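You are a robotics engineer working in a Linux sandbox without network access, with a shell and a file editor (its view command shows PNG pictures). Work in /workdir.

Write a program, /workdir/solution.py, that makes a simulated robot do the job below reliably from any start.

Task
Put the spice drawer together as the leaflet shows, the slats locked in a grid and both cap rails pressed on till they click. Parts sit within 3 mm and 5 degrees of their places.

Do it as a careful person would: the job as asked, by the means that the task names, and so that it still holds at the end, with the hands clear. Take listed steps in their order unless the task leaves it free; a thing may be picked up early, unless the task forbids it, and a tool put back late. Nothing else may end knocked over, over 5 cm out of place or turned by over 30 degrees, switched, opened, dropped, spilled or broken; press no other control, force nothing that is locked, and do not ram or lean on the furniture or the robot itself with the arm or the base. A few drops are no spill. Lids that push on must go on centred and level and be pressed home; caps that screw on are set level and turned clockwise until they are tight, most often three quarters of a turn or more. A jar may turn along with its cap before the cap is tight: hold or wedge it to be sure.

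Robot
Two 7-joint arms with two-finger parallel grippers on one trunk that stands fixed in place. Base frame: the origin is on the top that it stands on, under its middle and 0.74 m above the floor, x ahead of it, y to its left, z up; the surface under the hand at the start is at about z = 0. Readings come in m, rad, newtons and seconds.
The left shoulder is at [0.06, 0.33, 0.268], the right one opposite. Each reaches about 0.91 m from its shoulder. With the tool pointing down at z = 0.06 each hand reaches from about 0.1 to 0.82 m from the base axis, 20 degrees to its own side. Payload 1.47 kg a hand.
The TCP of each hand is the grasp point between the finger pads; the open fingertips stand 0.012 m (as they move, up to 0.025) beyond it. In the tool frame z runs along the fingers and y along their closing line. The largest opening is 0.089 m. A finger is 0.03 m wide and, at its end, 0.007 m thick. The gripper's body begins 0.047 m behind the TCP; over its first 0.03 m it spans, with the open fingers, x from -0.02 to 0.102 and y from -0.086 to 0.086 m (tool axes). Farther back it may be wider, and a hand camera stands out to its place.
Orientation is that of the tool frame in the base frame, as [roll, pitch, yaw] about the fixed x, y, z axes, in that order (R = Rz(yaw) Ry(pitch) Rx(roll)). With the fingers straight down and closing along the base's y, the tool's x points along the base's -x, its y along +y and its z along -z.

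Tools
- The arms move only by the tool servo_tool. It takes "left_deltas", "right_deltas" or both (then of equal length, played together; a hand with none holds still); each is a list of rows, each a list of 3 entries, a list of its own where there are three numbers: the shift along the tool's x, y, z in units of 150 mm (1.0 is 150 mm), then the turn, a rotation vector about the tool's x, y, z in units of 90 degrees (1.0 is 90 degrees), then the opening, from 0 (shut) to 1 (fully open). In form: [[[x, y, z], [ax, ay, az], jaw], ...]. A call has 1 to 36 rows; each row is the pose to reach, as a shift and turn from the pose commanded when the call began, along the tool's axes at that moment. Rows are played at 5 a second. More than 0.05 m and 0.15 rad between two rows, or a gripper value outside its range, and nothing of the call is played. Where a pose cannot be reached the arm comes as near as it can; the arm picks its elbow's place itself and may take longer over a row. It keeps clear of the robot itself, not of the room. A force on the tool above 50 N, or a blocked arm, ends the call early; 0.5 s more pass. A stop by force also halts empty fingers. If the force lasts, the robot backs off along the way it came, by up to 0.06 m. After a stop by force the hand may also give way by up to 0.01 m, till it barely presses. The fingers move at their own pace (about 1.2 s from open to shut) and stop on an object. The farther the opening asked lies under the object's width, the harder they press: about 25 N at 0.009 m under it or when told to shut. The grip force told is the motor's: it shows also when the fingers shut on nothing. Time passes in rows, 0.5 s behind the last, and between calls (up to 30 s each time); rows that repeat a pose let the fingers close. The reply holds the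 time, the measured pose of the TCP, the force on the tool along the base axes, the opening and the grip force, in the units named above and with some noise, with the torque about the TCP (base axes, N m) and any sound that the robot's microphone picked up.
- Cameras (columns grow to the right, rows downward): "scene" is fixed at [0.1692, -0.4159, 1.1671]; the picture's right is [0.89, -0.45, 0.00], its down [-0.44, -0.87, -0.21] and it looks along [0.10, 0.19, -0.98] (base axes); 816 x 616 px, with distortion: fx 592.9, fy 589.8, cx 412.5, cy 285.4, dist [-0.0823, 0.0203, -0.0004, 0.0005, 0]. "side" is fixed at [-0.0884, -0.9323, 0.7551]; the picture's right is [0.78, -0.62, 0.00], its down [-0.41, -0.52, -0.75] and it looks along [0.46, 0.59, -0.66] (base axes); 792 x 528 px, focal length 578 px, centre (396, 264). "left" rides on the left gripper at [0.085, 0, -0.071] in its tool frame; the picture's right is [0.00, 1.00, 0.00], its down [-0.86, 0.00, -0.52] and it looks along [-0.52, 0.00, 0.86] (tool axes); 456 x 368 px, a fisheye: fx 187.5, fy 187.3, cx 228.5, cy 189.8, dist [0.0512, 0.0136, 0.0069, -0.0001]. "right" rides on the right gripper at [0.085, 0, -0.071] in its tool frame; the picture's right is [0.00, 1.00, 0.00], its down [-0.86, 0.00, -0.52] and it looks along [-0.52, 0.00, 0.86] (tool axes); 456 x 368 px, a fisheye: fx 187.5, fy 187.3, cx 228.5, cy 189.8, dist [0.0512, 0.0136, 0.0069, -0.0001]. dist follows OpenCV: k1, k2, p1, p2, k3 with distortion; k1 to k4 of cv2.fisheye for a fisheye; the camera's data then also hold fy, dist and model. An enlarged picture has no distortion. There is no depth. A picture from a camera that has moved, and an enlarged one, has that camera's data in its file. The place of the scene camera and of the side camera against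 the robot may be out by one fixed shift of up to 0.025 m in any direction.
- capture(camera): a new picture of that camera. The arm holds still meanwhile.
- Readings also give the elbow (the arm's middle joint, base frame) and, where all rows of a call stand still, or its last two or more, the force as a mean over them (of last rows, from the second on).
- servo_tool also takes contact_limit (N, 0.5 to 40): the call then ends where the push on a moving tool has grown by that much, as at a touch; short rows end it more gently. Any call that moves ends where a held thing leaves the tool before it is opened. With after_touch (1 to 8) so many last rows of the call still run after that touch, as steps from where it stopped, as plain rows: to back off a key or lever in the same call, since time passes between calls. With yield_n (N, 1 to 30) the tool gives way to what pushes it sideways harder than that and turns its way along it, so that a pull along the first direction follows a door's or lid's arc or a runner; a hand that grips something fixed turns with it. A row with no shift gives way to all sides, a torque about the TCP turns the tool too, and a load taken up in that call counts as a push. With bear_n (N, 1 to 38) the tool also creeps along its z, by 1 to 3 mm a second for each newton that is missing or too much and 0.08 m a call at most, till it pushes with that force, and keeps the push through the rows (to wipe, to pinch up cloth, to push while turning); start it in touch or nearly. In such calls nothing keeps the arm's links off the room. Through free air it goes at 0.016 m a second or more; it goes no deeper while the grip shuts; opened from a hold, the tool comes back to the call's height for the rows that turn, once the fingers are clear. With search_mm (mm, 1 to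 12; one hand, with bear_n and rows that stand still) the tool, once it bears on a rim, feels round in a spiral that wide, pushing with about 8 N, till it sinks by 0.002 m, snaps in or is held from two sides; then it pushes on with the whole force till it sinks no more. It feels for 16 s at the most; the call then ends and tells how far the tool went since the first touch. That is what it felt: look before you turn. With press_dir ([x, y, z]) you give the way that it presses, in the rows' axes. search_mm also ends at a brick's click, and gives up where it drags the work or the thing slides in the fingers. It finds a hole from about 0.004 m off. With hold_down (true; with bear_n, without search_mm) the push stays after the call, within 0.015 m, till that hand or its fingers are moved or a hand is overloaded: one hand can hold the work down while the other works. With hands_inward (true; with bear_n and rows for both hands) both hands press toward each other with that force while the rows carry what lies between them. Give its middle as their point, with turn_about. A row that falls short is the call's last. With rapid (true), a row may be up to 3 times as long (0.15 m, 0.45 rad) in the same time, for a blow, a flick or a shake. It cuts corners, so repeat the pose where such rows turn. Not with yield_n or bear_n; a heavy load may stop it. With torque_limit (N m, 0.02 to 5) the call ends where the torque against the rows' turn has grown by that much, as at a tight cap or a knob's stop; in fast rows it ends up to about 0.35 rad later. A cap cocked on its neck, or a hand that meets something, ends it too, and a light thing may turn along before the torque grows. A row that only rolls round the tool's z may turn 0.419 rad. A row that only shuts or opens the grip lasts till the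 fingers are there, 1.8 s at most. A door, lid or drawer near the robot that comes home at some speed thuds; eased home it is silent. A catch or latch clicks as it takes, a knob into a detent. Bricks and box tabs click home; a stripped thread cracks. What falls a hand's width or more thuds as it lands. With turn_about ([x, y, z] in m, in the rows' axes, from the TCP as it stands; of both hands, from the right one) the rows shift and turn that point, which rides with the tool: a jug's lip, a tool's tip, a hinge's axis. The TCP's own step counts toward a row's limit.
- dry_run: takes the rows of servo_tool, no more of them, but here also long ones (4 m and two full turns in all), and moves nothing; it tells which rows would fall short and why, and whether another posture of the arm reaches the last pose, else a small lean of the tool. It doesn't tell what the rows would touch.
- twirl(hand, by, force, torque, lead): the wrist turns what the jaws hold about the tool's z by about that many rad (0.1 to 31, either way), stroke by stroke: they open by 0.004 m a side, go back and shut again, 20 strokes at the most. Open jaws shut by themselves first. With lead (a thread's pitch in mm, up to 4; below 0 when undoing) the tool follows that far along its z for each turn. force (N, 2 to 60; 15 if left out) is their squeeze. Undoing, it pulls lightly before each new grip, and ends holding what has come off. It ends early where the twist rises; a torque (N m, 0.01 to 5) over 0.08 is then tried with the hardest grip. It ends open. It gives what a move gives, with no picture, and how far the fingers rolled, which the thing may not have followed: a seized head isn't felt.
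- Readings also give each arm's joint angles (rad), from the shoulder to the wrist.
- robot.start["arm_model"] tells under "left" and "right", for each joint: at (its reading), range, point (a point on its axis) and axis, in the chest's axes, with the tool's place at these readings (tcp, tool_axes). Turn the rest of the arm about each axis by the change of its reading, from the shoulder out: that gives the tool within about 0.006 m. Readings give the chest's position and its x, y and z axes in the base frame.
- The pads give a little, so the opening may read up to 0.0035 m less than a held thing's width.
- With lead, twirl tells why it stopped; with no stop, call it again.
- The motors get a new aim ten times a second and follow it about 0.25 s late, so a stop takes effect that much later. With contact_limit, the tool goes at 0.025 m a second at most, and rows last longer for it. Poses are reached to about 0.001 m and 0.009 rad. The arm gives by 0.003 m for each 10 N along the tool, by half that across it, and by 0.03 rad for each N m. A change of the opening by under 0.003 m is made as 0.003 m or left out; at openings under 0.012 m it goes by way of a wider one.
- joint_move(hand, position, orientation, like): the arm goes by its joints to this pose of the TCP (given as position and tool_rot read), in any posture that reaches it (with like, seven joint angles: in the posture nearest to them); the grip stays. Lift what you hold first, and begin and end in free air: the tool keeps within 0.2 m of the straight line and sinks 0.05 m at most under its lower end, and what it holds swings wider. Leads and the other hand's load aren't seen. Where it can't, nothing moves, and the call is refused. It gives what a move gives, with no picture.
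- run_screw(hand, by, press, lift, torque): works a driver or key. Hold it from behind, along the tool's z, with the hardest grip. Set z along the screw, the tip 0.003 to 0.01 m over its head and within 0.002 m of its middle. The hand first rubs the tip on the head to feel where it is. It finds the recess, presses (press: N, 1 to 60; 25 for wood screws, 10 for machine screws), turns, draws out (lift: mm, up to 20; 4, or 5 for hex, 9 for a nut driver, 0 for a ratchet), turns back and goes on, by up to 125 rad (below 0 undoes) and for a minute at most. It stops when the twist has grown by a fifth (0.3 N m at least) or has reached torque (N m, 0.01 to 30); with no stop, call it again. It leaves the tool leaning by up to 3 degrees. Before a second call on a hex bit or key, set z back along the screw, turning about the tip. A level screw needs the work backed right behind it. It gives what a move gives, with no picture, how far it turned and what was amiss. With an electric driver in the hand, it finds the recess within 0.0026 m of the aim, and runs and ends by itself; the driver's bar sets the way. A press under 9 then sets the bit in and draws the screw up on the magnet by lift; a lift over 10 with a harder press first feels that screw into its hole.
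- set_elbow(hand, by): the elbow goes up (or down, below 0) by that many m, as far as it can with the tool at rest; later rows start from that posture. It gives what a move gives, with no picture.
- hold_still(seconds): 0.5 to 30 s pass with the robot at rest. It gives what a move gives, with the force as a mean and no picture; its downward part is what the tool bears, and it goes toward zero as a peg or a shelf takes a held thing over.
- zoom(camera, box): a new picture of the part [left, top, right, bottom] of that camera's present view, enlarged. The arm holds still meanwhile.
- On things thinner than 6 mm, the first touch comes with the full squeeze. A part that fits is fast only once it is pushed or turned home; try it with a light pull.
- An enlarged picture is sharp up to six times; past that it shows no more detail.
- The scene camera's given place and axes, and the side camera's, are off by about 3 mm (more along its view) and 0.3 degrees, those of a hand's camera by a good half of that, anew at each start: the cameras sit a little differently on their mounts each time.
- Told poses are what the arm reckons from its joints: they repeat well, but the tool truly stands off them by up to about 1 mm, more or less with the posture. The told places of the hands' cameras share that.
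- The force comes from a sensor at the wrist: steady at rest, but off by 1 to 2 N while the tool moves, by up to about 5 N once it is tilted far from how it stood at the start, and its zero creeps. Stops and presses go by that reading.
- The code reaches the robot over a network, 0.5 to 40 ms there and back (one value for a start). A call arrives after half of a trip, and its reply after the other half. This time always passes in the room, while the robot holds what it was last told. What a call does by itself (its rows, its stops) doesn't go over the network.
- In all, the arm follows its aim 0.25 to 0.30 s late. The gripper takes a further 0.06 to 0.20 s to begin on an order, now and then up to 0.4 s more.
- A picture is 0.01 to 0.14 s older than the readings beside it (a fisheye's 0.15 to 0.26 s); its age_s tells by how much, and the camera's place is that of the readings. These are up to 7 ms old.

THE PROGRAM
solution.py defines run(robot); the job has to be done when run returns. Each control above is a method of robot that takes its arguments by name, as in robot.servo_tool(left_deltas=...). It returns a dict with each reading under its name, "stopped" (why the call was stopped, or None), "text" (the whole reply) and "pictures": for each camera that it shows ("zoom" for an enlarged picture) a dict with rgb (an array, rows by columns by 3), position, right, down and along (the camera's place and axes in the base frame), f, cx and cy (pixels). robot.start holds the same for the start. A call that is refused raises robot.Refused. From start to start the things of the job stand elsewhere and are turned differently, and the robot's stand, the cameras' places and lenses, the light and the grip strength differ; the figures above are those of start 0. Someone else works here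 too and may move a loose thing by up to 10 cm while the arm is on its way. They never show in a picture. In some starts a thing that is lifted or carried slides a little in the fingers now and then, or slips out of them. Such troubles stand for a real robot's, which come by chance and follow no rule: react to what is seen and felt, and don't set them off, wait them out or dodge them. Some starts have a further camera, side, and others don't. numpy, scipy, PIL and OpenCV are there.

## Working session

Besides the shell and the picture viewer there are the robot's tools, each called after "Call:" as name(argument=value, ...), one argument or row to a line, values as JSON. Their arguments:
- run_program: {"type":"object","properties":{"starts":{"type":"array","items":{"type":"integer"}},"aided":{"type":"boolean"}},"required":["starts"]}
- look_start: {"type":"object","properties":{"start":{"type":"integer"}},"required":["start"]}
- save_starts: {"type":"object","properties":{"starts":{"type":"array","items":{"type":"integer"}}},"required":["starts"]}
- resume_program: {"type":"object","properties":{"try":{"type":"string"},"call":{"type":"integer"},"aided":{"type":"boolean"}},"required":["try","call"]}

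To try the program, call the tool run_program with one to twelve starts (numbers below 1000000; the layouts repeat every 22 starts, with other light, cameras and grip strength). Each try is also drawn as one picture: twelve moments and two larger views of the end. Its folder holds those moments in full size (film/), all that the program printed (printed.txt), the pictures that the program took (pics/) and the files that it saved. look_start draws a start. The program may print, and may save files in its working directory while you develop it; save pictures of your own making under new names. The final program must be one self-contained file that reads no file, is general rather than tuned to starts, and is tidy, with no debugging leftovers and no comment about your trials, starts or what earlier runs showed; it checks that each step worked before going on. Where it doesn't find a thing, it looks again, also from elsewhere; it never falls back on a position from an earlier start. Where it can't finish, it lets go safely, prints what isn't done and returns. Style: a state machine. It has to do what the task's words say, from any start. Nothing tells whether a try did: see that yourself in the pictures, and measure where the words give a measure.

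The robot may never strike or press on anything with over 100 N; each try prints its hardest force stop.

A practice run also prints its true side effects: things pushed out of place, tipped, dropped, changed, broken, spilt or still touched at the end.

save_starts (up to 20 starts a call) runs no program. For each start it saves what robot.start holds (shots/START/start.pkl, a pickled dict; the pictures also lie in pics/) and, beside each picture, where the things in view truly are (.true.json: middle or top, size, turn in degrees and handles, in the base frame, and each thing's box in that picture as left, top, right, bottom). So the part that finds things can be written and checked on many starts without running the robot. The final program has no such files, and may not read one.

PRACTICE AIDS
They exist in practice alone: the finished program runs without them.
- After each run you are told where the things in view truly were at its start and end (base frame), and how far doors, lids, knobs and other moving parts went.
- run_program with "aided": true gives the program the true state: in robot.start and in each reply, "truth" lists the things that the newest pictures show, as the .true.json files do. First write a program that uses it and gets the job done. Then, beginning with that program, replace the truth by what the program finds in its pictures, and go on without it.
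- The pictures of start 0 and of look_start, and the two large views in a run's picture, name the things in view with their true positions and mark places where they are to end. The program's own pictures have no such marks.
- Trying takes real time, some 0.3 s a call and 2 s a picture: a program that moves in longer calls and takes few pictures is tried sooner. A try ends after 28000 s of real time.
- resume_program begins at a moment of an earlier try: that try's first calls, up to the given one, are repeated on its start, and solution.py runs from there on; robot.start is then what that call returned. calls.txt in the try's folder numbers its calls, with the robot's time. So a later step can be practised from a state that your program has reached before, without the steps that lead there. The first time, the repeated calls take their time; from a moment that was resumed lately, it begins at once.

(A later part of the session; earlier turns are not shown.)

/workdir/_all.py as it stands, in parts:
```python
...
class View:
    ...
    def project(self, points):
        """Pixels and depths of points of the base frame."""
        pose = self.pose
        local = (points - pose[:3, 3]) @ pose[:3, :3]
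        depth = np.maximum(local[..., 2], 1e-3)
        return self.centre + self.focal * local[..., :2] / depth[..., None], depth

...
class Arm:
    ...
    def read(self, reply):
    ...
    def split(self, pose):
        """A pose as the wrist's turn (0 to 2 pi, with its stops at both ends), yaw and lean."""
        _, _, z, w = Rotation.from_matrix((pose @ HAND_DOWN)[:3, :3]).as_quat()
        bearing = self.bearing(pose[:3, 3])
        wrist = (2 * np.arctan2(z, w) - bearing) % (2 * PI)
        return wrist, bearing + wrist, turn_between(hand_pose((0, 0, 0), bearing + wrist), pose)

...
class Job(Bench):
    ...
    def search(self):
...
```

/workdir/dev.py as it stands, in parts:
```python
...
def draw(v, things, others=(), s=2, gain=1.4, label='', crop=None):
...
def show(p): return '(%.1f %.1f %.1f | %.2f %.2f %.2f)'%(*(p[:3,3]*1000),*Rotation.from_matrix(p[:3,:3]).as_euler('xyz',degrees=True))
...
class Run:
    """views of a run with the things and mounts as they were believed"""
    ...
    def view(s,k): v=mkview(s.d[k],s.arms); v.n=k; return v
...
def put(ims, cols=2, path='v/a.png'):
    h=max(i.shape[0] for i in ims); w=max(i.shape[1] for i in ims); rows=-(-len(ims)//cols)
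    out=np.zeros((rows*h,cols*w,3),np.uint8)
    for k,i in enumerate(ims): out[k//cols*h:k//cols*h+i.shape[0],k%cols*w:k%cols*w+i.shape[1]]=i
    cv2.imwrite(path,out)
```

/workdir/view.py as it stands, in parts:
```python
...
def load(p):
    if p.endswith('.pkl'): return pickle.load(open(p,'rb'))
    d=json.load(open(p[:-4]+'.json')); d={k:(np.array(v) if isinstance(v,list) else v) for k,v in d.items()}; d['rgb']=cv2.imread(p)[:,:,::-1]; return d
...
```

```bash
cd /workdir && ls shots/1/pics runs/028_start1/film; python - <<'E'
import cv2,glob,numpy as np
ims=[]
for s in range(22):
    im=cv2.imread(f'shots/{s}/pics/000_scene.png'); im=cv2.resize(im,(326,246),interpolation=cv2.INTER_AREA); cv2.putText(im,str(s),(3,16),0,0.6,(0,255,255),2); ims.append(im)
ims+=[0*ims[0]]*2
cv2.imwrite('v/a.png',np.vstack([np.hstack(ims[k:k+4]) for k in range(0,24,4)]))
E
```

```text
runs/028_start1/film:
00_0s.png
01_40s.png
02_84s.png
03_158s.png
04_251s.png
05_359s.png
06_580s.png
07_799s.png
08_1044s.png
09_1242s.png
10_1452s.png
11_1614s.png

shots/1/pics:
000_left.json
000_left.png
000_left.true.json
000_right.json
000_right.png
000_right.true.json
000_scene.json
000_scene.png
000_scene.true.json
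000_side.json
000_side.png
000_side.true.json
```

View /workdir/v/a.png

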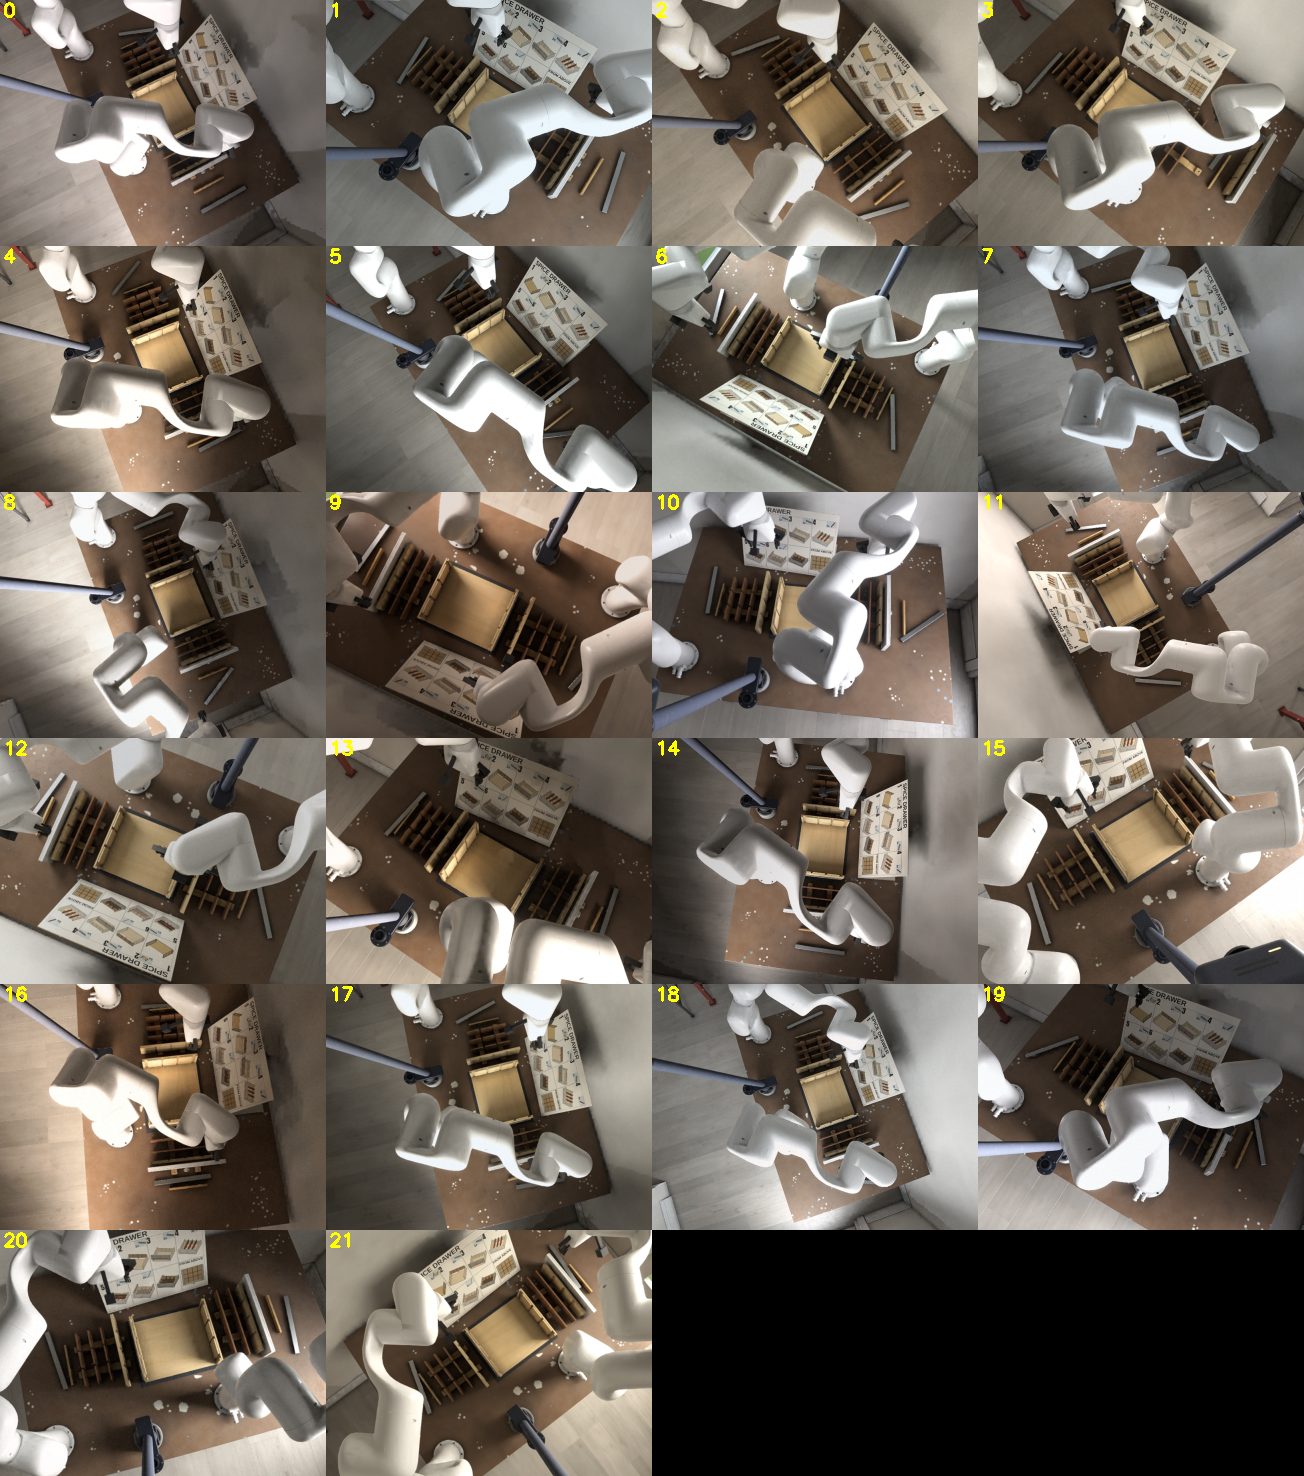

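```bash
cd /workdir && python - <<'E'
import cv2,json,numpy as np
ims=[]
for s in (2,6,14,18,20,11):
    im=cv2.imread(f'shots/{s}/pics/000_scene.png'); c=json.load(open(f'shots/{s}/pics/000_scene.json'))
    if s==2: print(c)
    xs,ys=np.meshgrid(np.arange(0.95,-0.2,-0.004),np.arange(0.7,-1.1,-0.004),indexing='ij')
    P=np.stack([xs,ys,0*xs],-1).reshape(-1,3)-c['position']; L=P@np.array([c['right'],c['down'],c['along']]).T
    px,_=cv2.projectPoints(L,np.zeros(3),np.zeros(3),np.array([[c['f'],0,c['cx']],[0,c.get('fy',c['f']),c['cy']],[0,0,1.]]),np.array(c.get('dist',[0]*5),float))
    o=cv2.remap(im,px.reshape(*xs.shape,2).astype(np.float32),None,cv2.INTER_LINEAR); o=(255*(o/255.)**0.6).astype(np.uint8)
    for x in (0,0.7,0.75,0.8): r=int((0.95-x)/0.004); o[r,::4]=(0,255,0)
    for y in (-0.8,0,0.45): r=int((0.7-y)/0.004); o[::4,r]=(0,255,255)
    ims.append(o)
cv2.imwrite('v/a.png',np.vstack([np.hstack(ims[k:k+2]) for k in (0,2,4)]))
E
```

```text
{'position': [0.1159, -0.3385, 1.1547], 'right': [0.8005, -0.5994, 0.0], 'down': [-0.5853, -0.7816, -0.2157], 'along': [0.1293, 0.1726, -0.9765], 'f': 665.2, 'cx': 412.5, 'cy': 285.4, 'fy': 661.7, 'dist': [-0.0823, 0.0203, -0.0004, 0.0005, 0], 'model': 'radial', 'age_s': 0.071}
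```

View /workdir/v/a.png

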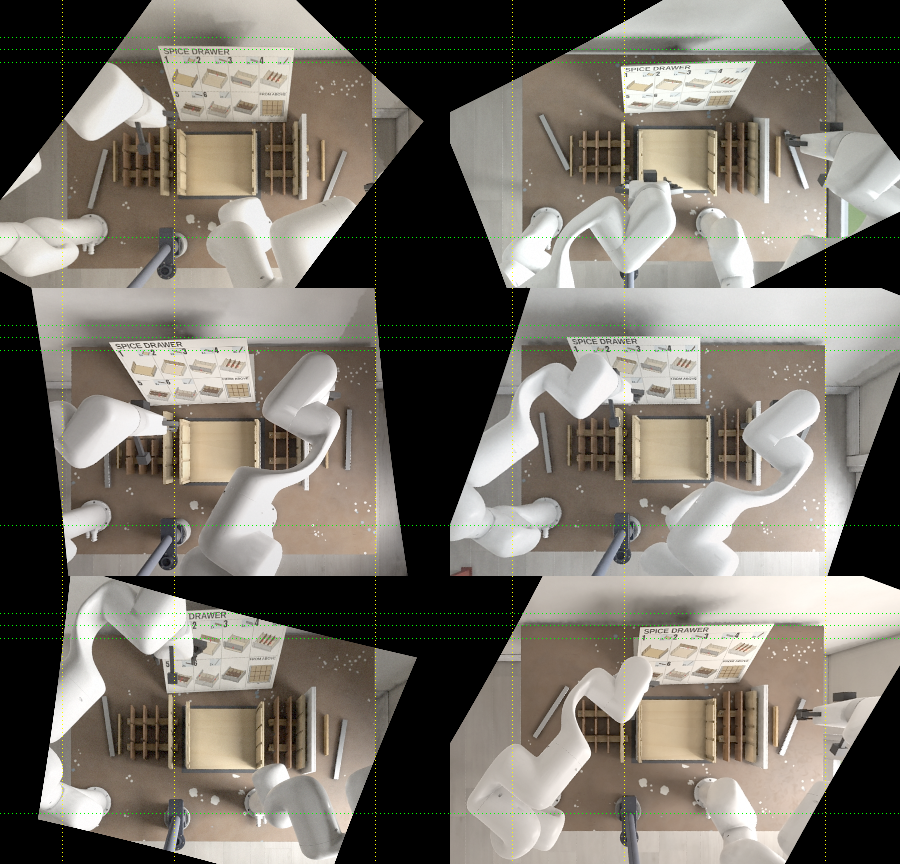

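```bash
cd /workdir && cat > ph.py <<'E'
"""ph.py RUN FROM [TO]: states of a log with the believed pose of the part"""
from dev import *
import re
run=sys.argv[1]; a=int(sys.argv[2]); b=int(sys.argv[3]) if len(sys.argv)>3 else 10**9
L=open(f'runs/{run}/log.txt').read().splitlines(); S=pickle.load(open(f'runs/{run}/states.pkl','rb')); k=-1
for n,l in enumerate(L,1):
    if re.match('[A-Z]',l):
        k+=1; s=S[k]
        if a<=n<=b: print(n,l.split(' t=')[0],show(s['things'][s['part']][1]) if s['part'] else None)
    elif a<=n<=b and (re.search(r'\*\*|FORCED|grasp |heard|stopped|short (l|r)|refused',l)): print('   ',re.sub(r"\w+ joints allow a turn about the tool's z of: \[.*?\]( / )?",'',l.strip())[:170])
E
python ph.py 028_start1 244; python ph.py 028_start3 413; python ph.py 028_start8 199;  python ph.py 028_start14 367
```

```text
244 CHOOSE [the right short slat] call 335 (211.7 -181.0 7.3 | 0.22 0.00 -90.29)
245 LOCATE [the right short slat] call 335 (330.0 80.3 3.5 | 0.01 0.01 -0.05)
247 PICK [the right short slat] call 338 (329.6 78.8 3.7 | 0.03 0.01 -0.02)
    grasp left q 0 along 0 open 30 w 5.9 (0.0 0.0 52.8 | 180.00 0.00 -0.00)
250 ALIGN [the right short slat] call 344 (329.4 79.0 33.6 | -0.09 0.00 -0.11)
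    FORCED DROP 8 21 (336.2 52.9 147.6 | -0.09 -0.11 -0.00)
    ! left heard: thud
    ** Dropped ['(347.8 -28.2 200.7 | 179.91 -0.11 0.00)', '(280.3 -560.1 329.7 | 179.91 0.00 0.06)']
254 SEARCH [the right short slat] call 346 (336.2 52.9 147.6 | -0.09 -0.11 -0.00)
279 LOCATE [the right short slat] call 366 (342.5 12.0 34.7 | -125.62 -0.44 179.97)
280 DISLODGE [the right short slat] call 366 (342.5 12.0 34.7 | -125.62 -0.44 179.97)
281 SEARCH [the right short slat] call 375 (342.5 12.0 34.7 | -125.62 -0.44 179.97)
310 SEARCH [the right short slat] call 397 (342.5 12.0 34.7 | -125.62 -0.44 179.97)
341 SEARCH [the right short slat] call 417 (342.5 12.0 34.7 | -125.62 -0.44 179.97)
378 LOCATE [the right short slat] call 456 (453.3 -150.5 53.1 | 151.23 0.67 90.26)
379 DISLODGE [the right short slat] call 456 (453.3 -150.5 53.1 | 151.23 0.67 90.26)
380 SEARCH [the right short slat] call 467 (453.3 -150.5 53.1 | 151.23 0.67 90.26)
403 SEARCH [the right short slat] call 490 (453.3 -150.5 53.1 | 151.23 0.67 90.26)
446 SEARCH [the right short slat] call 510 (453.3 -150.5 53.1 | 151.23 0.67 90.26)
483 LOCATE [the right short slat] call 549 (453.2 -152.3 53.3 | 151.26 0.87 90.18)
484 DISLODGE [the right short slat] call 549 (453.2 -152.3 53.3 | 151.26 0.87 90.18)
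485 SEARCH [the right short slat] call 560 (453.2 -152.3 53.3 | 151.26 0.87 90.18)
508 SEARCH [the right short slat] call 583 (453.2 -152.3 53.3 | 151.26 0.87 90.18)
549 SEARCH [the right short slat] call 603 (453.2 -152.3 53.3 | 151.26 0.87 90.18)
586 SEARCH [the right short slat] call 642 (453.2 -152.3 53.3 | 151.26 0.87 90.18)
611 SEARCH [the right short slat] call 662 (453.2 -152.3 53.3 | 151.26 0.87 90.18)
654 FINISH [the right short slat] call 682 (453.2 -152.3 53.3 | 151.26 0.87 90.18)
413 CHOOSE [the far long slat] call 578 (314.7 -114.0 8.1 | 0.03 -0.06 -0.34)
414 LOCATE [the far long slat] call 578 (329.4 -385.4 5.0 | -0.00 -0.10 0.10)
416 PICK [the far long slat] call 581 (329.6 -385.8 5.1 | -0.00 -0.10 0.24)
    ! right stopped in row 6 (right hand): the held thing left the tool; the commanded pose is now the measured one
    ** Dropped ['(280.0 559.9 329.9 | -179.79 -0.11 0.00)', '(364.4 -386.0 95.0 | 179.91 -0.23 0.40)']
    grasp right q 0 along 35 open 30 w 0.0 (35.0 0.0 59.8 | 180.00 0.00 -0.00)
420 SEARCH [the far long slat] call 587 (329.6 -386.3 34.8 | -0.09 -0.10 0.40)
430 LOCATE [the far long slat] call 607 (332.5 -385.5 4.8 | 0.02 -0.02 0.17)
432 PICK [the far long slat] call 610 (332.9 -385.8 4.7 | 0.02 -0.03 0.24)
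    ! right stopped in row 6 (right hand): the held thing left the tool; the commanded pose is now the measured one
    ** Dropped ['(280.0 559.9 329.9 | -179.79 -0.11 0.00)', '(367.6 -385.4 95.0 | 179.91 0.11 0.11)']
    grasp right q 0 along 35 open 30 w 0.0 (35.0 0.0 59.8 | 180.00 0.00 -0.00)
436 SEARCH [the far long slat] call 616 (332.6 -385.6 35.5 | -0.09 -0.03 0.11)
446 LOCATE [the far long slat] call 636 (335.2 -385.3 5.2 | 0.02 -0.13 0.42)
448 PICK [the far long slat] call 639 (335.4 -385.6 5.2 | 0.02 -0.13 0.48)
    grasp right q 0 along 35 open 30 w 6.0 (35.0 0.0 59.8 | 180.00 0.00 -0.00)
451 ALIGN [the far long slat] call 645 (335.2 -385.4 35.3 | -0.09 -0.13 0.29)
    FORCED DROP 1 21 (335.4 -385.5 52.3 | -0.09 -0.13 0.29)
    ** Dropped ['(279.9 559.9 329.9 | -179.79 -0.11 0.00)', '(370.0 -385.4 162.2 | 179.91 -0.23 0.29)']
454 SEARCH [the far long slat] call 647 (335.4 -385.5 52.3 | -0.09 -0.13 0.29)
466 LOCATE [the far long slat] call 667 (341.0 -380.9 31.9 | -121.43 -0.49 0.09)
467 DISLODGE [the far long slat] call 667 (341.0 -380.9 31.9 | -121.43 -0.49 0.09)
472 SEARCH [the far long slat] call 677 (341.0 -380.9 31.9 | -121.43 -0.49 0.09)
482 LOCATE [the far long slat] call 697 (374.5 -375.4 27.8 | 116.87 0.32 -179.64)
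483 DISLODGE [the far long slat] call 697 (374.5 -375.4 27.8 | 116.87 0.32 -179.64)
484 LOCATE [the far long slat] call 697 (330.8 -433.5 5.3 | 0.05 0.08 -179.90)
486 PICK [the far long slat] call 700 (329.8 -433.9 5.2 | 0.05 0.10 -179.75)
    grasp right q 0 along -35 open 30 w 6.0 (-35.0 0.0 52.8 | 180.00 0.00 180.00)
489 ALIGN [the far long slat] call 706 (330.2 -433.4 35.2 | 0.09 0.10 180.00)
492 INSERT [the far long slat] call 709 (340.4 -179.9 119.3 | 0.03 -0.10 -89.71)
506 VERIFY [the far long slat] call 727 (348.0 -180.2 8.0 | 0.00 0.00 -90.06)
511 CHOOSE [the near long slat] call 732 (348.0 -179.5 7.2 | 0.08 -0.05 -89.77)
512 LOCATE [the near long slat] call 732 (374.5 -375.4 27.8 | 116.87 0.32 -179.64)
513 SEARCH [the near long slat] call 732 (374.5 -375.4 27.8 | 116.87 0.32 -179.64)
549 SEARCH [the near long slat] call 752 (374.5 -375.4 27.8 | 116.87 0.32 -179.64)
577 SEARCH [the near long slat] call 772 (374.5 -375.4 27.8 | 116.87 0.32 -179.64)
600 LOCATE [the near long slat] call 811 (374.0 -374.9 25.7 | 113.85 0.45 179.84)
601 DISLODGE [the near long slat] call 811 (374.0 -374.9 25.7 | 113.85 0.45 179.84)
602 SEARCH [the near long slat] call 811 (374.0 -374.9 25.7 | 113.85 0.45 179.84)
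634 SEARCH [the near long slat] call 831 (374.0 -374.9 25.7 | 113.85 0.45 179.84)
642 LOCATE [the near long slat] call 851 (374.5 -374.4 25.1 | 113.97 0.19 -179.94)
643 DISLODGE [the near long slat] call 851 (374.5 -374.4 25.1 | 113.97 0.19 -179.94)
644 SEARCH [the near long slat] call 851 (374.5 -374.4 25.1 | 113.97 0.19 -179.94)
652 LOCATE [the near long slat] call 871 (374.5 -374.3 25.6 | 114.25 0.27 -179.97)
653 DISLODGE [the near long slat] call 871 (374.5 -374.3 25.6 | 114.25 0.27 -179.97)
654 SEARCH [the near long slat] call 871 (374.5 -374.3 25.6 | 114.25 0.27 -179.97)
665 LOCATE [the near long slat] call 891 (374.8 -374.2 25.2 | 113.21 -0.49 179.90)
666 DISLODGE [the near long slat] call 891 (374.8 -374.2 25.2 | 113.21 -0.49 179.90)
667 FINISH [the near long slat] call 891 (374.8 -374.2 25.2 | 113.21 -0.49 179.90)
199 CHOOSE [the right short slat] call 210 (209.2 -180.1 5.5 | -0.22 0.16 -90.11)
200 LOCATE [the right short slat] call 210 (329.9 78.2 4.2 | 0.02 -0.13 -0.07)
202 PICK [the right short slat] call 213 (329.7 78.0 4.5 | 0.02 -0.12 -0.01)
    grasp left q 0 along 0 open 30 w 6.0 (0.0 0.0 52.8 | 180.00 0.00 -0.00)
205 ALIGN [the right short slat] call 219 (329.7 78.2 34.6 | 0.09 -0.12 -0.11)
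    FORCED DROP 7 21 (329.9 77.9 148.4 | 0.09 -0.12 -0.11)
    ! left heard: thud
    ** Dropped ['(346.3 -1.7 201.5 | -179.91 0.00 -0.11)', '(279.8 -559.7 329.8 | -179.79 0.29 -0.11)']
209 SEARCH [the right short slat] call 221 (329.9 77.9 148.4 | 0.09 -0.12 -0.11)
223 LOCATE [the right short slat] call 241 (335.9 53.5 26.5 | -90.00 0.30 179.67)
224 DISLODGE [the right short slat] call 241 (335.9 53.5 26.5 | -90.00 0.30 179.67)
225 LOCATE [the right short slat] call 241 (329.3 126.4 5.2 | 0.01 -0.10 179.87)
227 PICK [the right short slat] call 244 (329.8 126.1 4.9 | 0.01 -0.07 179.99)
    grasp left q 0 along 0 open 30 w 6.0 (0.0 0.0 52.8 | 180.00 0.00 180.00)
230 ALIGN [the right short slat] call 250 (330.0 125.8 34.3 | 0.09 -0.07 179.89)
233 INSERT [the right short slat] call 253 (314.3 -233.6 107.3 | 0.03 0.13 179.92)
247 VERIFY [the right short slat] call 271 (314.7 -247.8 8.0 | 0.00 0.00 179.84)
252 CHOOSE [the middle short slat] call 276 (314.2 -248.1 7.4 | 0.00 0.05 179.88)
253 LOCATE [the middle short slat] call 276 (335.9 53.5 26.5 | -90.00 0.30 179.67)
254 SEARCH [the middle short slat] call 276 (335.9 53.5 26.5 | -90.00 0.30 179.67)
266 LOCATE [the middle short slat] call 296 (336.0 53.5 25.9 | -90.00 0.10 179.68)
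267 DISLODGE [the middle short slat] call 296 (336.0 53.5 25.9 | -90.00 0.10 179.68)
268 LOCATE [the middle short slat] call 296 (329.4 174.1 5.1 | -0.00 -0.10 179.82)
270 PICK [the middle short slat] call 299 (329.5 173.8 4.9 | 0.00 -0.07 -179.93)
    grasp left q 0 along 0 open 30 w 6.0 (0.0 0.0 52.8 | 180.00 0.00 180.00)
273 ALIGN [the middle short slat] call 305 (329.9 173.7 35.3 | 0.09 -0.07 179.77)
    FORCED DROP 4 23 (329.4 174.0 110.9 | 0.09 -0.07 179.77)
    ** Dropped ['(329.5 174.3 201.2 | 179.91 0.17 -0.23)', '(280.1 -559.9 329.7 | 179.97 -0.17 -0.11)']
276 SEARCH [the middle short slat] call 307 (329.4 174.0 110.9 | 0.09 -0.07 179.77)
288 LOCATE [the middle short slat] call 327 (323.4 174.1 5.7 | -0.00 0.03 179.93)
290 PICK [the middle short slat] call 330 (323.7 174.1 5.3 | 0.01 0.05 -179.97)
    grasp left q 0 along 0 open 30 w 6.0 (0.0 0.0 52.8 | 180.00 0.00 180.00)
293 ALIGN [the middle short slat] call 336 (323.1 174.1 35.2 | -0.03 0.05 179.89)
296 INSERT [the middle short slat] call 339 (314.0 -179.5 106.8 | -0.15 0.06 179.87)
310 VERIFY [the middle short slat] call 357 (314.8 -180.1 8.0 | 0.00 0.00 179.85)
315 CHOOSE [the left short slat] call 362 (315.0 -180.8 7.7 | 0.05 -0.02 179.83)
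316 LOCATE [the left short slat] call 362 (336.0 53.5 25.9 | -90.00 0.10 179.68)
317 SEARCH [the left short slat] call 362 (336.0 53.5 25.9 | -90.00 0.10 179.68)
328 LOCATE [the left short slat] call 382 (336.1 53.6 26.0 | -90.00 0.16 179.65)
329 DISLODGE [the left short slat] call 382 (336.1 53.6 26.0 | -90.00 0.16 179.65)
330 SEARCH [the left short slat] call 391 (336.1 53.6 26.0 | -90.00 0.16 179.65)
342 LOCATE [the left short slat] call 411 (295.8 54.7 26.0 | -90.00 0.38 179.06)
343 DISLODGE [the left short slat] call 411 (295.8 54.7 26.0 | -90.00 0.38 179.06)
344 SEARCH [the left short slat] call 419 (295.8 54.7 26.0 | -90.00 0.38 179.06)
356 LOCATE [the left short slat] call 439 (365.7 52.8 25.8 | -90.00 -0.22 178.80)
358 PICK [the left short slat] call 443 (365.7 52.5 25.8 | -90.00 -0.19 178.83)
    grasp left q 1 along -90 open 78 w 54.0 (-90.0 -12.1 27.0 | -90.00 0.00 0.00)
361 HAND_OVER [the left short slat] call 449 (365.7 52.5 55.4 | -90.03 -0.07 178.82)
    grasp right q 0 along 0 open 30 w 6.0 (0.0 0.0 52.8 | 180.00 0.00 180.00)
364 ALIGN [the left short slat] call 467 (293.7 -13.2 221.2 | -0.09 -0.17 -179.71)
    FORCED DROP 3 12 (303.0 -42.0 221.7 | -0.09 -0.17 -179.71)
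    ! right heard: thud
    ** Dropped ['(280.1 560.3 329.6 | -179.79 0.00 0.23)', '(315.7 -125.6 274.2 | 179.97 0.11 -0.11)']
368 SEARCH [the left short slat] call 469 (303.0 -42.0 221.7 | -0.09 -0.17 -179.71)
393 LOCATE [the left short slat] call 489 (315.7 -105.3 38.2 | -89.99 15.17 0.78)
394 DISLODGE [the left short slat] call 489 (315.7 -105.3 38.2 | -89.99 15.17 0.78)
395 SEARCH [the left short slat] call 489 (315.7 -105.3 38.2 | -89.99 15.17 0.78)
410 LOCATE [the left short slat] call 509 (315.6 -105.4 38.8 | -89.98 15.49 0.68)
411 DISLODGE [the left short slat] call 509 (315.6 -105.4 38.8 | -89.98 15.49 0.68)
412 FINISH [the left short slat] call 509 (315.6 -105.4 38.8 | -89.98 15.49 0.68)
367 CHOOSE [the middle short slat] call 329 (315.3 -249.2 7.5 | 0.10 0.06 179.79)
368 LOCATE [the middle short slat] call 329 (329.1 125.9 6.5 | -0.00 -0.30 179.75)
370 PICK [the middle short slat] call 334 (329.5 126.1 6.3 | -0.02 -0.29 -179.99)
    grasp left q 0 along 0 open 30 w 6.1 (0.0 0.0 52.8 | 180.00 0.00 180.00)
373 ALIGN [the middle short slat] call 340 (329.2 124.7 36.6 | 0.09 -0.29 179.77)
    FORCED DROP 10 21 (346.6 48.5 149.6 | 0.09 -0.29 179.77)
    ! left heard: thud
    ** Dropped ['(347.6 -34.6 204.1 | 179.91 0.23 -0.23)', '(279.8 -559.7 330.1 | 179.98 0.00 0.23)']
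377 SEARCH [the middle short slat] call 342 (346.6 48.5 149.6 | 0.09 -0.29 179.77)
392 LOCATE [the middle short slat] call 362 (348.8 11.0 35.7 | -127.19 -0.37 179.86)
394 PICK [the middle short slat] call 366 (349.0 12.3 34.8 | -124.54 -0.14 179.79)
    grasp left q 2 along -70 open 30 w 6.4 (-70.0 -0.0 -5.8 | 0.00 0.00 180.00)
397 HAND_OVER [the middle short slat] call 372 (349.4 14.5 65.9 | -125.19 0.14 179.47)
    grasp right q 1 along 70 open 78 w 53.6 (70.0 -12.1 27.0 | 90.00 0.00 -180.00)
400 HAND_OVER [the middle short slat] call 389 (339.4 8.2 245.6 | -89.91 -0.45 -178.34)
    ! left heard: thud / stopped in row 9 (left hand): the held thing left the tool; the commanded pose is now the measured one
    ** Dropped ['(305.4 13.4 275.3 | -176.93 -0.11 -179.91)', '(280.5 -560.2 329.7 | 179.91 0.00 0.29)']
    grasp left q 0 along 0 open 30 w 0.0 (0.0 0.0 52.8 | 180.00 0.00 180.00)
405 SEARCH [the middle short slat] call 407 (305.6 10.6 223.1 | -3.07 -0.09 0.10)
418 LOCATE [the middle short slat] call 427 (318.2 -7.4 26.5 | -90.00 0.35 -13.15)
419 DISLODGE [the middle short slat] call 427 (318.2 -7.4 26.5 | -90.00 0.35 -13.15)
420 LOCATE [the middle short slat] call 427 (329.7 172.9 4.4 | -0.00 -0.02 179.94)
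422 PICK [the middle short slat] call 430 (329.5 174.1 4.6 | -0.00 0.00 -179.98)
    grasp left q 0 along 0 open 30 w 6.1 (0.0 0.0 52.8 | 180.00 0.00 180.00)
425 ALIGN [the middle short slat] call 436 (329.0 173.4 34.4 | 0.09 0.00 179.89)
    ! left stopped in row 6 (left hand): the held thing left the tool; the commanded pose is now the measured one
    ** Dropped ['(330.2 174.6 183.0 | 179.79 -0.17 0.00)', '(280.3 -560.2 330.0 | 179.79 -0.11 0.17)']
428 SEARCH [the middle short slat] call 437 (330.0 174.4 129.9 | 0.21 0.12 180.00)
440 LOCATE [the middle short slat] call 457 (325.4 173.9 5.9 | 0.00 0.10 -179.96)
442 PICK [the middle short slat] call 460 (325.9 174.0 5.5 | -0.01 0.12 -179.89)
    ! left stopped in row 6 (left hand): the held thing left the tool; the commanded pose is now the measured one
    ** Dropped ['(325.7 174.0 88.6 | -179.91 -0.17 -0.11)', '(280.3 -560.2 330.0 | 179.79 -0.11 0.23)']
    grasp left q 0 along 0 open 30 w 0.0 (0.0 0.0 52.8 | 180.00 0.00 180.00)
446 SEARCH [the middle short slat] call 466 (326.4 174.1 35.3 | -0.09 0.12 179.89)
458 LOCATE [the middle short slat] call 486 (325.8 174.3 6.1 | -0.00 0.06 179.91)
460 PICK [the middle short slat] call 489 (326.2 174.3 5.6 | -0.01 0.08 179.95)
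    grasp left q 0 along 0 open 30 w 6.1 (0.0 0.0 52.8 | 180.00 0.00 180.00)
463 ALIGN [the middle short slat] call 495 (326.1 174.0 35.5 | -0.09 0.08 179.83)
466 INSERT [the middle short slat] call 498 (315.2 -180.5 109.5 | 0.09 -0.08 179.43)
479 VERIFY [the middle short slat] call 515 (316.0 -181.2 8.0 | 0.00 0.00 179.19)
484 CHOOSE [the left short slat] call 520 (316.8 -182.2 8.0 | 0.02 0.01 179.03)
485 LOCATE [the left short slat] call 520 (318.2 -7.4 26.5 | -90.00 0.35 -13.15)
486 SEARCH [the left short slat] call 520 (318.2 -7.4 26.5 | -90.00 0.35 -13.15)
497 LOCATE [the left short slat] call 540 (318.2 -7.3 26.3 | -90.00 0.23 -13.14)
498 DISLODGE [the left short slat] call 540 (318.2 -7.3 26.3 | -90.00 0.23 -13.14)
499 SEARCH [the left short slat] call 548 (318.2 -7.3 26.3 | -90.00 0.23 -13.14)
511 LOCATE [the left short slat] call 568 (357.9 -15.5 26.2 | -90.00 0.52 -12.70)
512 DISLODGE [the left short slat] call 568 (357.9 -15.5 26.2 | -90.00 0.52 -12.70)
513 SEARCH [the left short slat] call 579 (357.9 -15.5 26.2 | -90.00 0.52 -12.70)
524 LOCATE [the left short slat] call 601 (317.5 -6.8 26.9 | -90.00 0.05 -12.32)
525 DISLODGE [the left short slat] call 601 (317.5 -6.8 26.9 | -90.00 0.05 -12.32)
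526 SEARCH [the left short slat] call 610 (317.5 -6.8 26.9 | -90.00 0.05 -12.32)
538 LOCATE [the left short slat] call 630 (356.2 -15.4 26.4 | -90.00 0.62 -12.52)
539 DISLODGE [the left short slat] call 630 (356.2 -15.4 26.4 | -90.00 0.62 -12.52)
540 SEARCH [the left short slat] call 641 (356.2 -15.4 26.4 | -90.00 0.62 -12.52)
551 LOCATE [the left short slat] call 663 (315.8 -5.7 27.2 | -90.00 -0.12 -12.94)
552 DISLODGE [the left short slat] call 663 (315.8 -5.7 27.2 | -90.00 -0.12 -12.94)
553 SEARCH [the left short slat] call 672 (315.8 -5.7 27.2 | -90.00 -0.12 -12.94)
565 LOCATE [the left short slat] call 692 (355.0 -14.6 26.4 | -90.00 0.67 -12.88)
566 DISLODGE [the left short slat] call 692 (355.0 -14.6 26.4 | -90.00 0.67 -12.88)
567 SEARCH [the left short slat] call 703 (355.0 -14.6 26.4 | -90.00 0.67 -12.88)
578 LOCATE [the left short slat] call 725 (314.8 -4.8 26.8 | -90.00 0.04 -13.09)
579 DISLODGE [the left short slat] call 725 (314.8 -4.8 26.8 | -90.00 0.04 -13.09)
580 SEARCH [the left short slat] call 734 (314.8 -4.8 26.8 | -90.00 0.04 -13.09)
592 LOCATE [the left short slat] call 754 (353.7 -13.9 26.4 | -90.00 0.62 -13.18)
593 DISLODGE [the left short slat] call 754 (353.7 -13.9 26.4 | -90.00 0.62 -13.18)
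594 SEARCH [the left short slat] call 765 (353.7 -13.9 26.4 | -90.00 0.62 -13.18)
606 LOCATE [the left short slat] call 787 (298.8 -0.4 27.1 | -90.00 -0.20 -13.35)
608 PICK [the left short slat] call 790 (298.5 -0.1 26.0 | -90.00 -0.21 -13.31)
    grasp left q 1 along -80 open 60 w 54.1 (-80.0 -12.1 27.0 | -90.00 0.00 0.00)
611 HAND_OVER [the left short slat] call 796 (298.7 0.4 54.8 | -89.91 -0.10 -13.29)
    grasp right q 0 along 0 open 30 w 6.1 (0.0 0.0 52.8 | 180.00 0.00 180.00)
614 ALIGN [the left short slat] call 815 (299.2 -13.2 220.1 | -0.09 -0.13 -179.66)
    FORCED DROP 5 33 (303.5 -27.3 220.9 | -0.09 -0.02 -158.28)
    ! right heard: thud
    ** Dropped ['(280.2 560.4 330.1 | -179.91 -0.06 -0.11)', '(307.2 -42.0 273.4 | -179.91 -0.11 43.20)']
618 SEARCH [the left short slat] call 817 (303.5 -27.3 220.9 | -0.09 -0.02 -158.28)
630 LOCATE [the left short slat] call 837 (241.3 -13.7 22.1 | -90.00 -10.44 -7.84)
632 PICK [the left short slat] call 842 (240.1 -12.7 21.8 | -89.91 -10.43 -8.02)
    grasp left q 1 along -80 open 78 w 54.1 (-80.0 -18.9 27.0 | -90.00 0.00 0.00)
635 HAND_OVER [the left short slat] call 848 (239.8 -12.5 51.5 | -89.91 -10.31 -8.19)
    grasp right q 0 along 0 open 30 w 6.1 (0.0 0.0 52.8 | 180.00 0.00 180.00)
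638 ALIGN [the left short slat] call 867 (299.6 -16.5 219.9 | -0.03 0.06 -179.31)
641 INSERT [the left short slat] call 870 (316.6 -128.6 105.3 | 0.03 0.03 -0.87)
654 VERIFY [the left short slat] call 887 (316.9 -114.3 8.0 | 0.00 0.00 -0.75)
659 CHOOSE [the far long slat] call 892 (317.7 -115.1 7.9 | -0.05 -0.03 -0.51)
660 LOCATE [the far long slat] call 892 (329.3 -386.3 3.1 | -0.03 -0.09 179.94)
662 PICK [the far long slat] call 895 (329.7 -385.7 3.4 | -0.02 -0.10 -179.90)
    grasp right q 0 along -35 open 30 w 6.1 (-35.0 0.0 59.8 | 180.00 0.00 180.00)
665 ALIGN [the far long slat] call 901 (329.9 -385.7 33.5 | 0.09 -0.10 -180.00)
    FORCED DROP 9 20 (344.3 -340.2 120.6 | -0.21 -0.10 -157.77)
    ** Dropped ['(279.9 560.0 330.0 | -179.91 -0.11 -0.11)', '(377.0 -266.9 180.1 | -179.98 0.11 44.40)']
668 SEARCH [the far long slat] call 903 (344.3 -340.2 120.6 | -0.21 -0.10 -157.77)
679 LOCATE [the far long slat] call 923 (324.2 -415.5 20.0 | 90.00 0.06 173.46)
680 DISLODGE [the far long slat] call 923 (324.2 -415.5 20.0 | 90.00 0.06 173.46)
711 SEARCH [the far long slat] call 947 (324.2 -415.5 20.0 | 90.00 0.06 173.46)
722 LOCATE [the far long slat] call 967 (283.8 -411.2 20.1 | -90.00 -0.49 -6.40)
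723 DISLODGE [the far long slat] call 967 (283.8 -411.2 20.1 | -90.00 -0.49 -6.40)
724 LOCATE [the far long slat] call 967 (329.6 -434.7 3.5 | -0.02 0.01 -0.02)
726 PICK [the far long slat] call 970 (329.4 -434.1 3.7 | -0.02 0.01 -0.04)
    grasp right q 0 along 35 open 30 w 6.1 (35.0 0.0 52.8 | 180.00 0.00 -0.00)
729 ALIGN [the far long slat] call 976 (328.9 -433.5 33.4 | 0.09 0.01 -0.11)
732 INSERT [the far long slat] call 979 (341.5 -182.8 120.8 | -0.21 0.07 89.55)
747 VERIFY [the far long slat] call 998 (349.1 -182.6 8.0 | 0.00 0.00 89.35)
752 CHOOSE [the near long slat] call 1003 (349.6 -181.9 7.8 | -0.08 0.09 89.48)
753 LOCATE [the near long slat] call 1003 (283.8 -411.2 20.1 | -90.00 -0.49 -6.40)
754 SEARCH [the near long slat] call 1003 (283.8 -411.2 20.1 | -90.00 -0.49 -6.40)
763 LOCATE [the near long slat] call 1023 (283.7 -411.5 19.6 | -90.00 -0.39 -6.46)
764 DISLODGE [the near long slat] call 1023 (283.7 -411.5 19.6 | -90.00 -0.39 -6.46)
765 SEARCH [the near long slat] call 1023 (283.7 -411.5 19.6 | -90.00 -0.39 -6.46)
774 LOCATE [the near long slat] call 1043 (283.6 -411.5 19.5 | -90.00 -0.34 -6.47)
775 DISLODGE [the near long slat] call 1043 (283.6 -411.5 19.5 | -90.00 -0.34 -6.47)
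776 SEARCH [the near long slat] call 1043 (283.6 -411.5 19.5 | -90.00 -0.34 -6.47)
785 LOCATE [the near long slat] call 1063 (283.6 -411.5 19.6 | -90.00 -0.42 -6.45)
786 DISLODGE [the near long slat] call 1063 (283.6 -411.5 19.6 | -90.00 -0.42 -6.45)
787 SEARCH [the near long slat] call 1063 (283.6 -411.5 19.6 | -90.00 -0.42 -6.45)
796 LOCATE [the near long slat] call 1083 (283.7 -411.5 19.6 | -90.00 -0.41 -6.45)
797 DISLODGE [the near long slat] call 1083 (283.7 -411.5 19.6 | -90.00 -0.41 -6.45)
798 FINISH [the near long slat] call 1083 (283.7 -411.5 19.6 | -90.00 -0.41 -6.45)
```

```bash
cd /workdir; sed -n 281,310p runs/028_start1/log.txt | grep "short slat" | cut -c1-170 | head -24; python - <<'E'
from dev import *
import re
L=open('runs/028_start1/log.txt').read().splitlines(); a=int(re.search(r'v(\d+)-',L[282] if 'fit' in L[282] else L[283])[1]); print(a)
r=Run('runs/028_start1'); ims=[]
for k in range(a,a+6):
    v=r.view(k); px=v.project(np.array([(x,y,0.02) for x in (0.17,0.43) for y in (-0.06,0.05)]))[0]; lo=np.maximum(px.min(0)-10,0).astype(int); hi=(px.max(0)+10).astype(int)
    ims.append(draw(v,[],s=2,gain=1.8,crop=(*lo,*hi)))
put(ims,3)
E
```

```text
SEARCH [the right short slat] call 375 t=823 cpu=176
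    fit short slat v81-87 (329.6 178.4 5.3 | -4.57 -0.04 179.81) step [  0.6   0.2   1.6 -79.7   0.3  -2.5] sup 0.54 end 0.66 n 1504 ev 280
    fit short slat v81-87 (329.6 127.2 5.2 | 0.97 -0.02 -0.11) step [-0.5 -1.6  1.9 16.6 -1.5 -0.7] sup 0.66 end 0.67 n 1497 ev 457
    fit short slat v81-87 (312.7 -247.2 4.3 | -0.19 0.19 0.48) step [-0.3  0.5 -3.7 -3.3  3.3  2.1] sup 0.13 end 0.06 n 1105 ev -242
    fit short slat v81-87 (333.3 79.3 -0.0 | 3.38 0.21 0.04) step [ 3.4 -2.6 -3.5 58.8  3.6  1.5] sup 0.18 end 0.21 n 1382 ev -235
    fit short slat v81-87 (225.6 -156.4 10.2 | -21.11 1.51 -90.92) step [-5.  -5.6 -0.8 25.6 12.8 31.8] sup 0.29 end 0.21 n 1443 ev -82
    fit short slat v81-87 (250.0 -179.6 57.8 | 152.84 3.20 -91.71) step [ 2.1  2.9 -0.4 32.6  2.6  2.2] sup 0.27 end 0.23 n 1381 ev -110
    fit short slat v81-87 (296.7 12.9 29.6 | 98.48 6.88 -179.09) step [  0.3  -3.2  -0.3 -65.1  -8.5  -6. ] sup 0.37 end 0.28 n 1567 ev 32
    fit short slat v81-87 (296.7 12.8 28.5 | 96.89 7.12 -179.04) step [  0.2  -0.4   0.  -27.9   0.2  -4.3] sup 0.37 end 0.29 n 1579 ev 39
    fit short slat v81-87 (296.4 66.5 22.7 | -84.48 7.20 -179.00) step [  0.1  -0.1  -0.  -24.1  -0.6   1.6] sup 0.35 end 0.29 n 1608 ev 6
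    fit short slat v81-87 (225.3 -163.8 3.4 | -28.90 -0.65 -92.33) step [-0.6 -1.3 -1.8  3.9  1.9 -6.3] sup 0.20 end 0.21 n 1145 ev -167
    fit short slat v81-87 (225.0 -161.2 9.1 | -27.30 -0.04 -90.15) step [-5.4 -3.4 -2.9 19.5 -1.4 16.2] sup 0.26 end 0.18 n 1442 ev -127
    fit short slat v81-87 (249.4 -191.8 56.8 | 152.73 1.04 -90.72) step [ 4.   3.6 -1.1 25.5 16.  12.2] sup 0.26 end 0.21 n 1328 ev -119
    fit short slat v81-87 (247.8 -168.8 65.5 | 150.27 6.45 -93.36) step [ -0.7   9.2  -2.6 -11.  -19.1  -4.3] sup 0.38 end 0.33 n 1385 ev 44
    fit short slat v81-87 (247.0 -184.3 64.2 | 150.25 6.83 -93.56) step [ 3.5  0.  -0.4 -0.  -7.6 -0.3] sup 0.36 end 0.32 n 1367 ev 9
    fit short slat v81-87 (221.6 -160.3 19.6 | -29.86 6.49 -93.38) step [-1.8 -0.1  0.5 -2.3  0.8  0.1] sup 0.35 end 0.27 n 1454 ev -0
    fit short slat v81-87 (288.4 13.5 34.5 | -96.12 -16.49 2.06) step [ 4.7  0.  -0.1  0.6  1.7  9.2] sup 0.32 end 0.26 n 1622 ev -49
    fit short slat v81-87 (281.3 18.3 34.2 | -91.53 -22.00 2.56) step [ -3.7   1.2   3.8 -31.7  -2.4 -13.8] sup 0.28 end 0.27 n 1581 ev -117
    fit short slat v81-87 (290.5 12.7 28.8 | 102.89 0.61 -179.79) step [  3.8  -6.3   1.1 -84.    2.6   4.6] sup 0.38 end 0.25 n 1585 ev 53
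    fit short slat v81-87 (265.9 12.5 26.9 | 102.35 0.51 -179.74) step [ 6.7 -1.4  0.3 -9.3  1.3  1.4] sup 0.37 end 0.26 n 1556 ev 38
    fit short slat v81-87 (290.4 65.4 16.1 | -77.71 0.57 -179.80) step [  0.    0.9  -0.2 -10.5  -0.   -0.7] sup 0.37 end 0.27 n 1614 ev 26
    fit short slat v81-87 (300.3 15.0 19.2 | -6.27 -18.31 2.40) step [-0.2  0.4 -6.3 41.5  1.2 -4.9] sup 0.30 end 0.26 n 1538 ev -71
    fit short slat v81-87 (288.0 13.8 37.1 | 99.36 17.11 -177.77) step [ -2.8   0.   -0.8 -68.7 -23.4   8.7] sup 0.32 end 0.26 n 1601 ev -56
SEARCH [the right short slat] call 397 t=869 cpu=199
81
```

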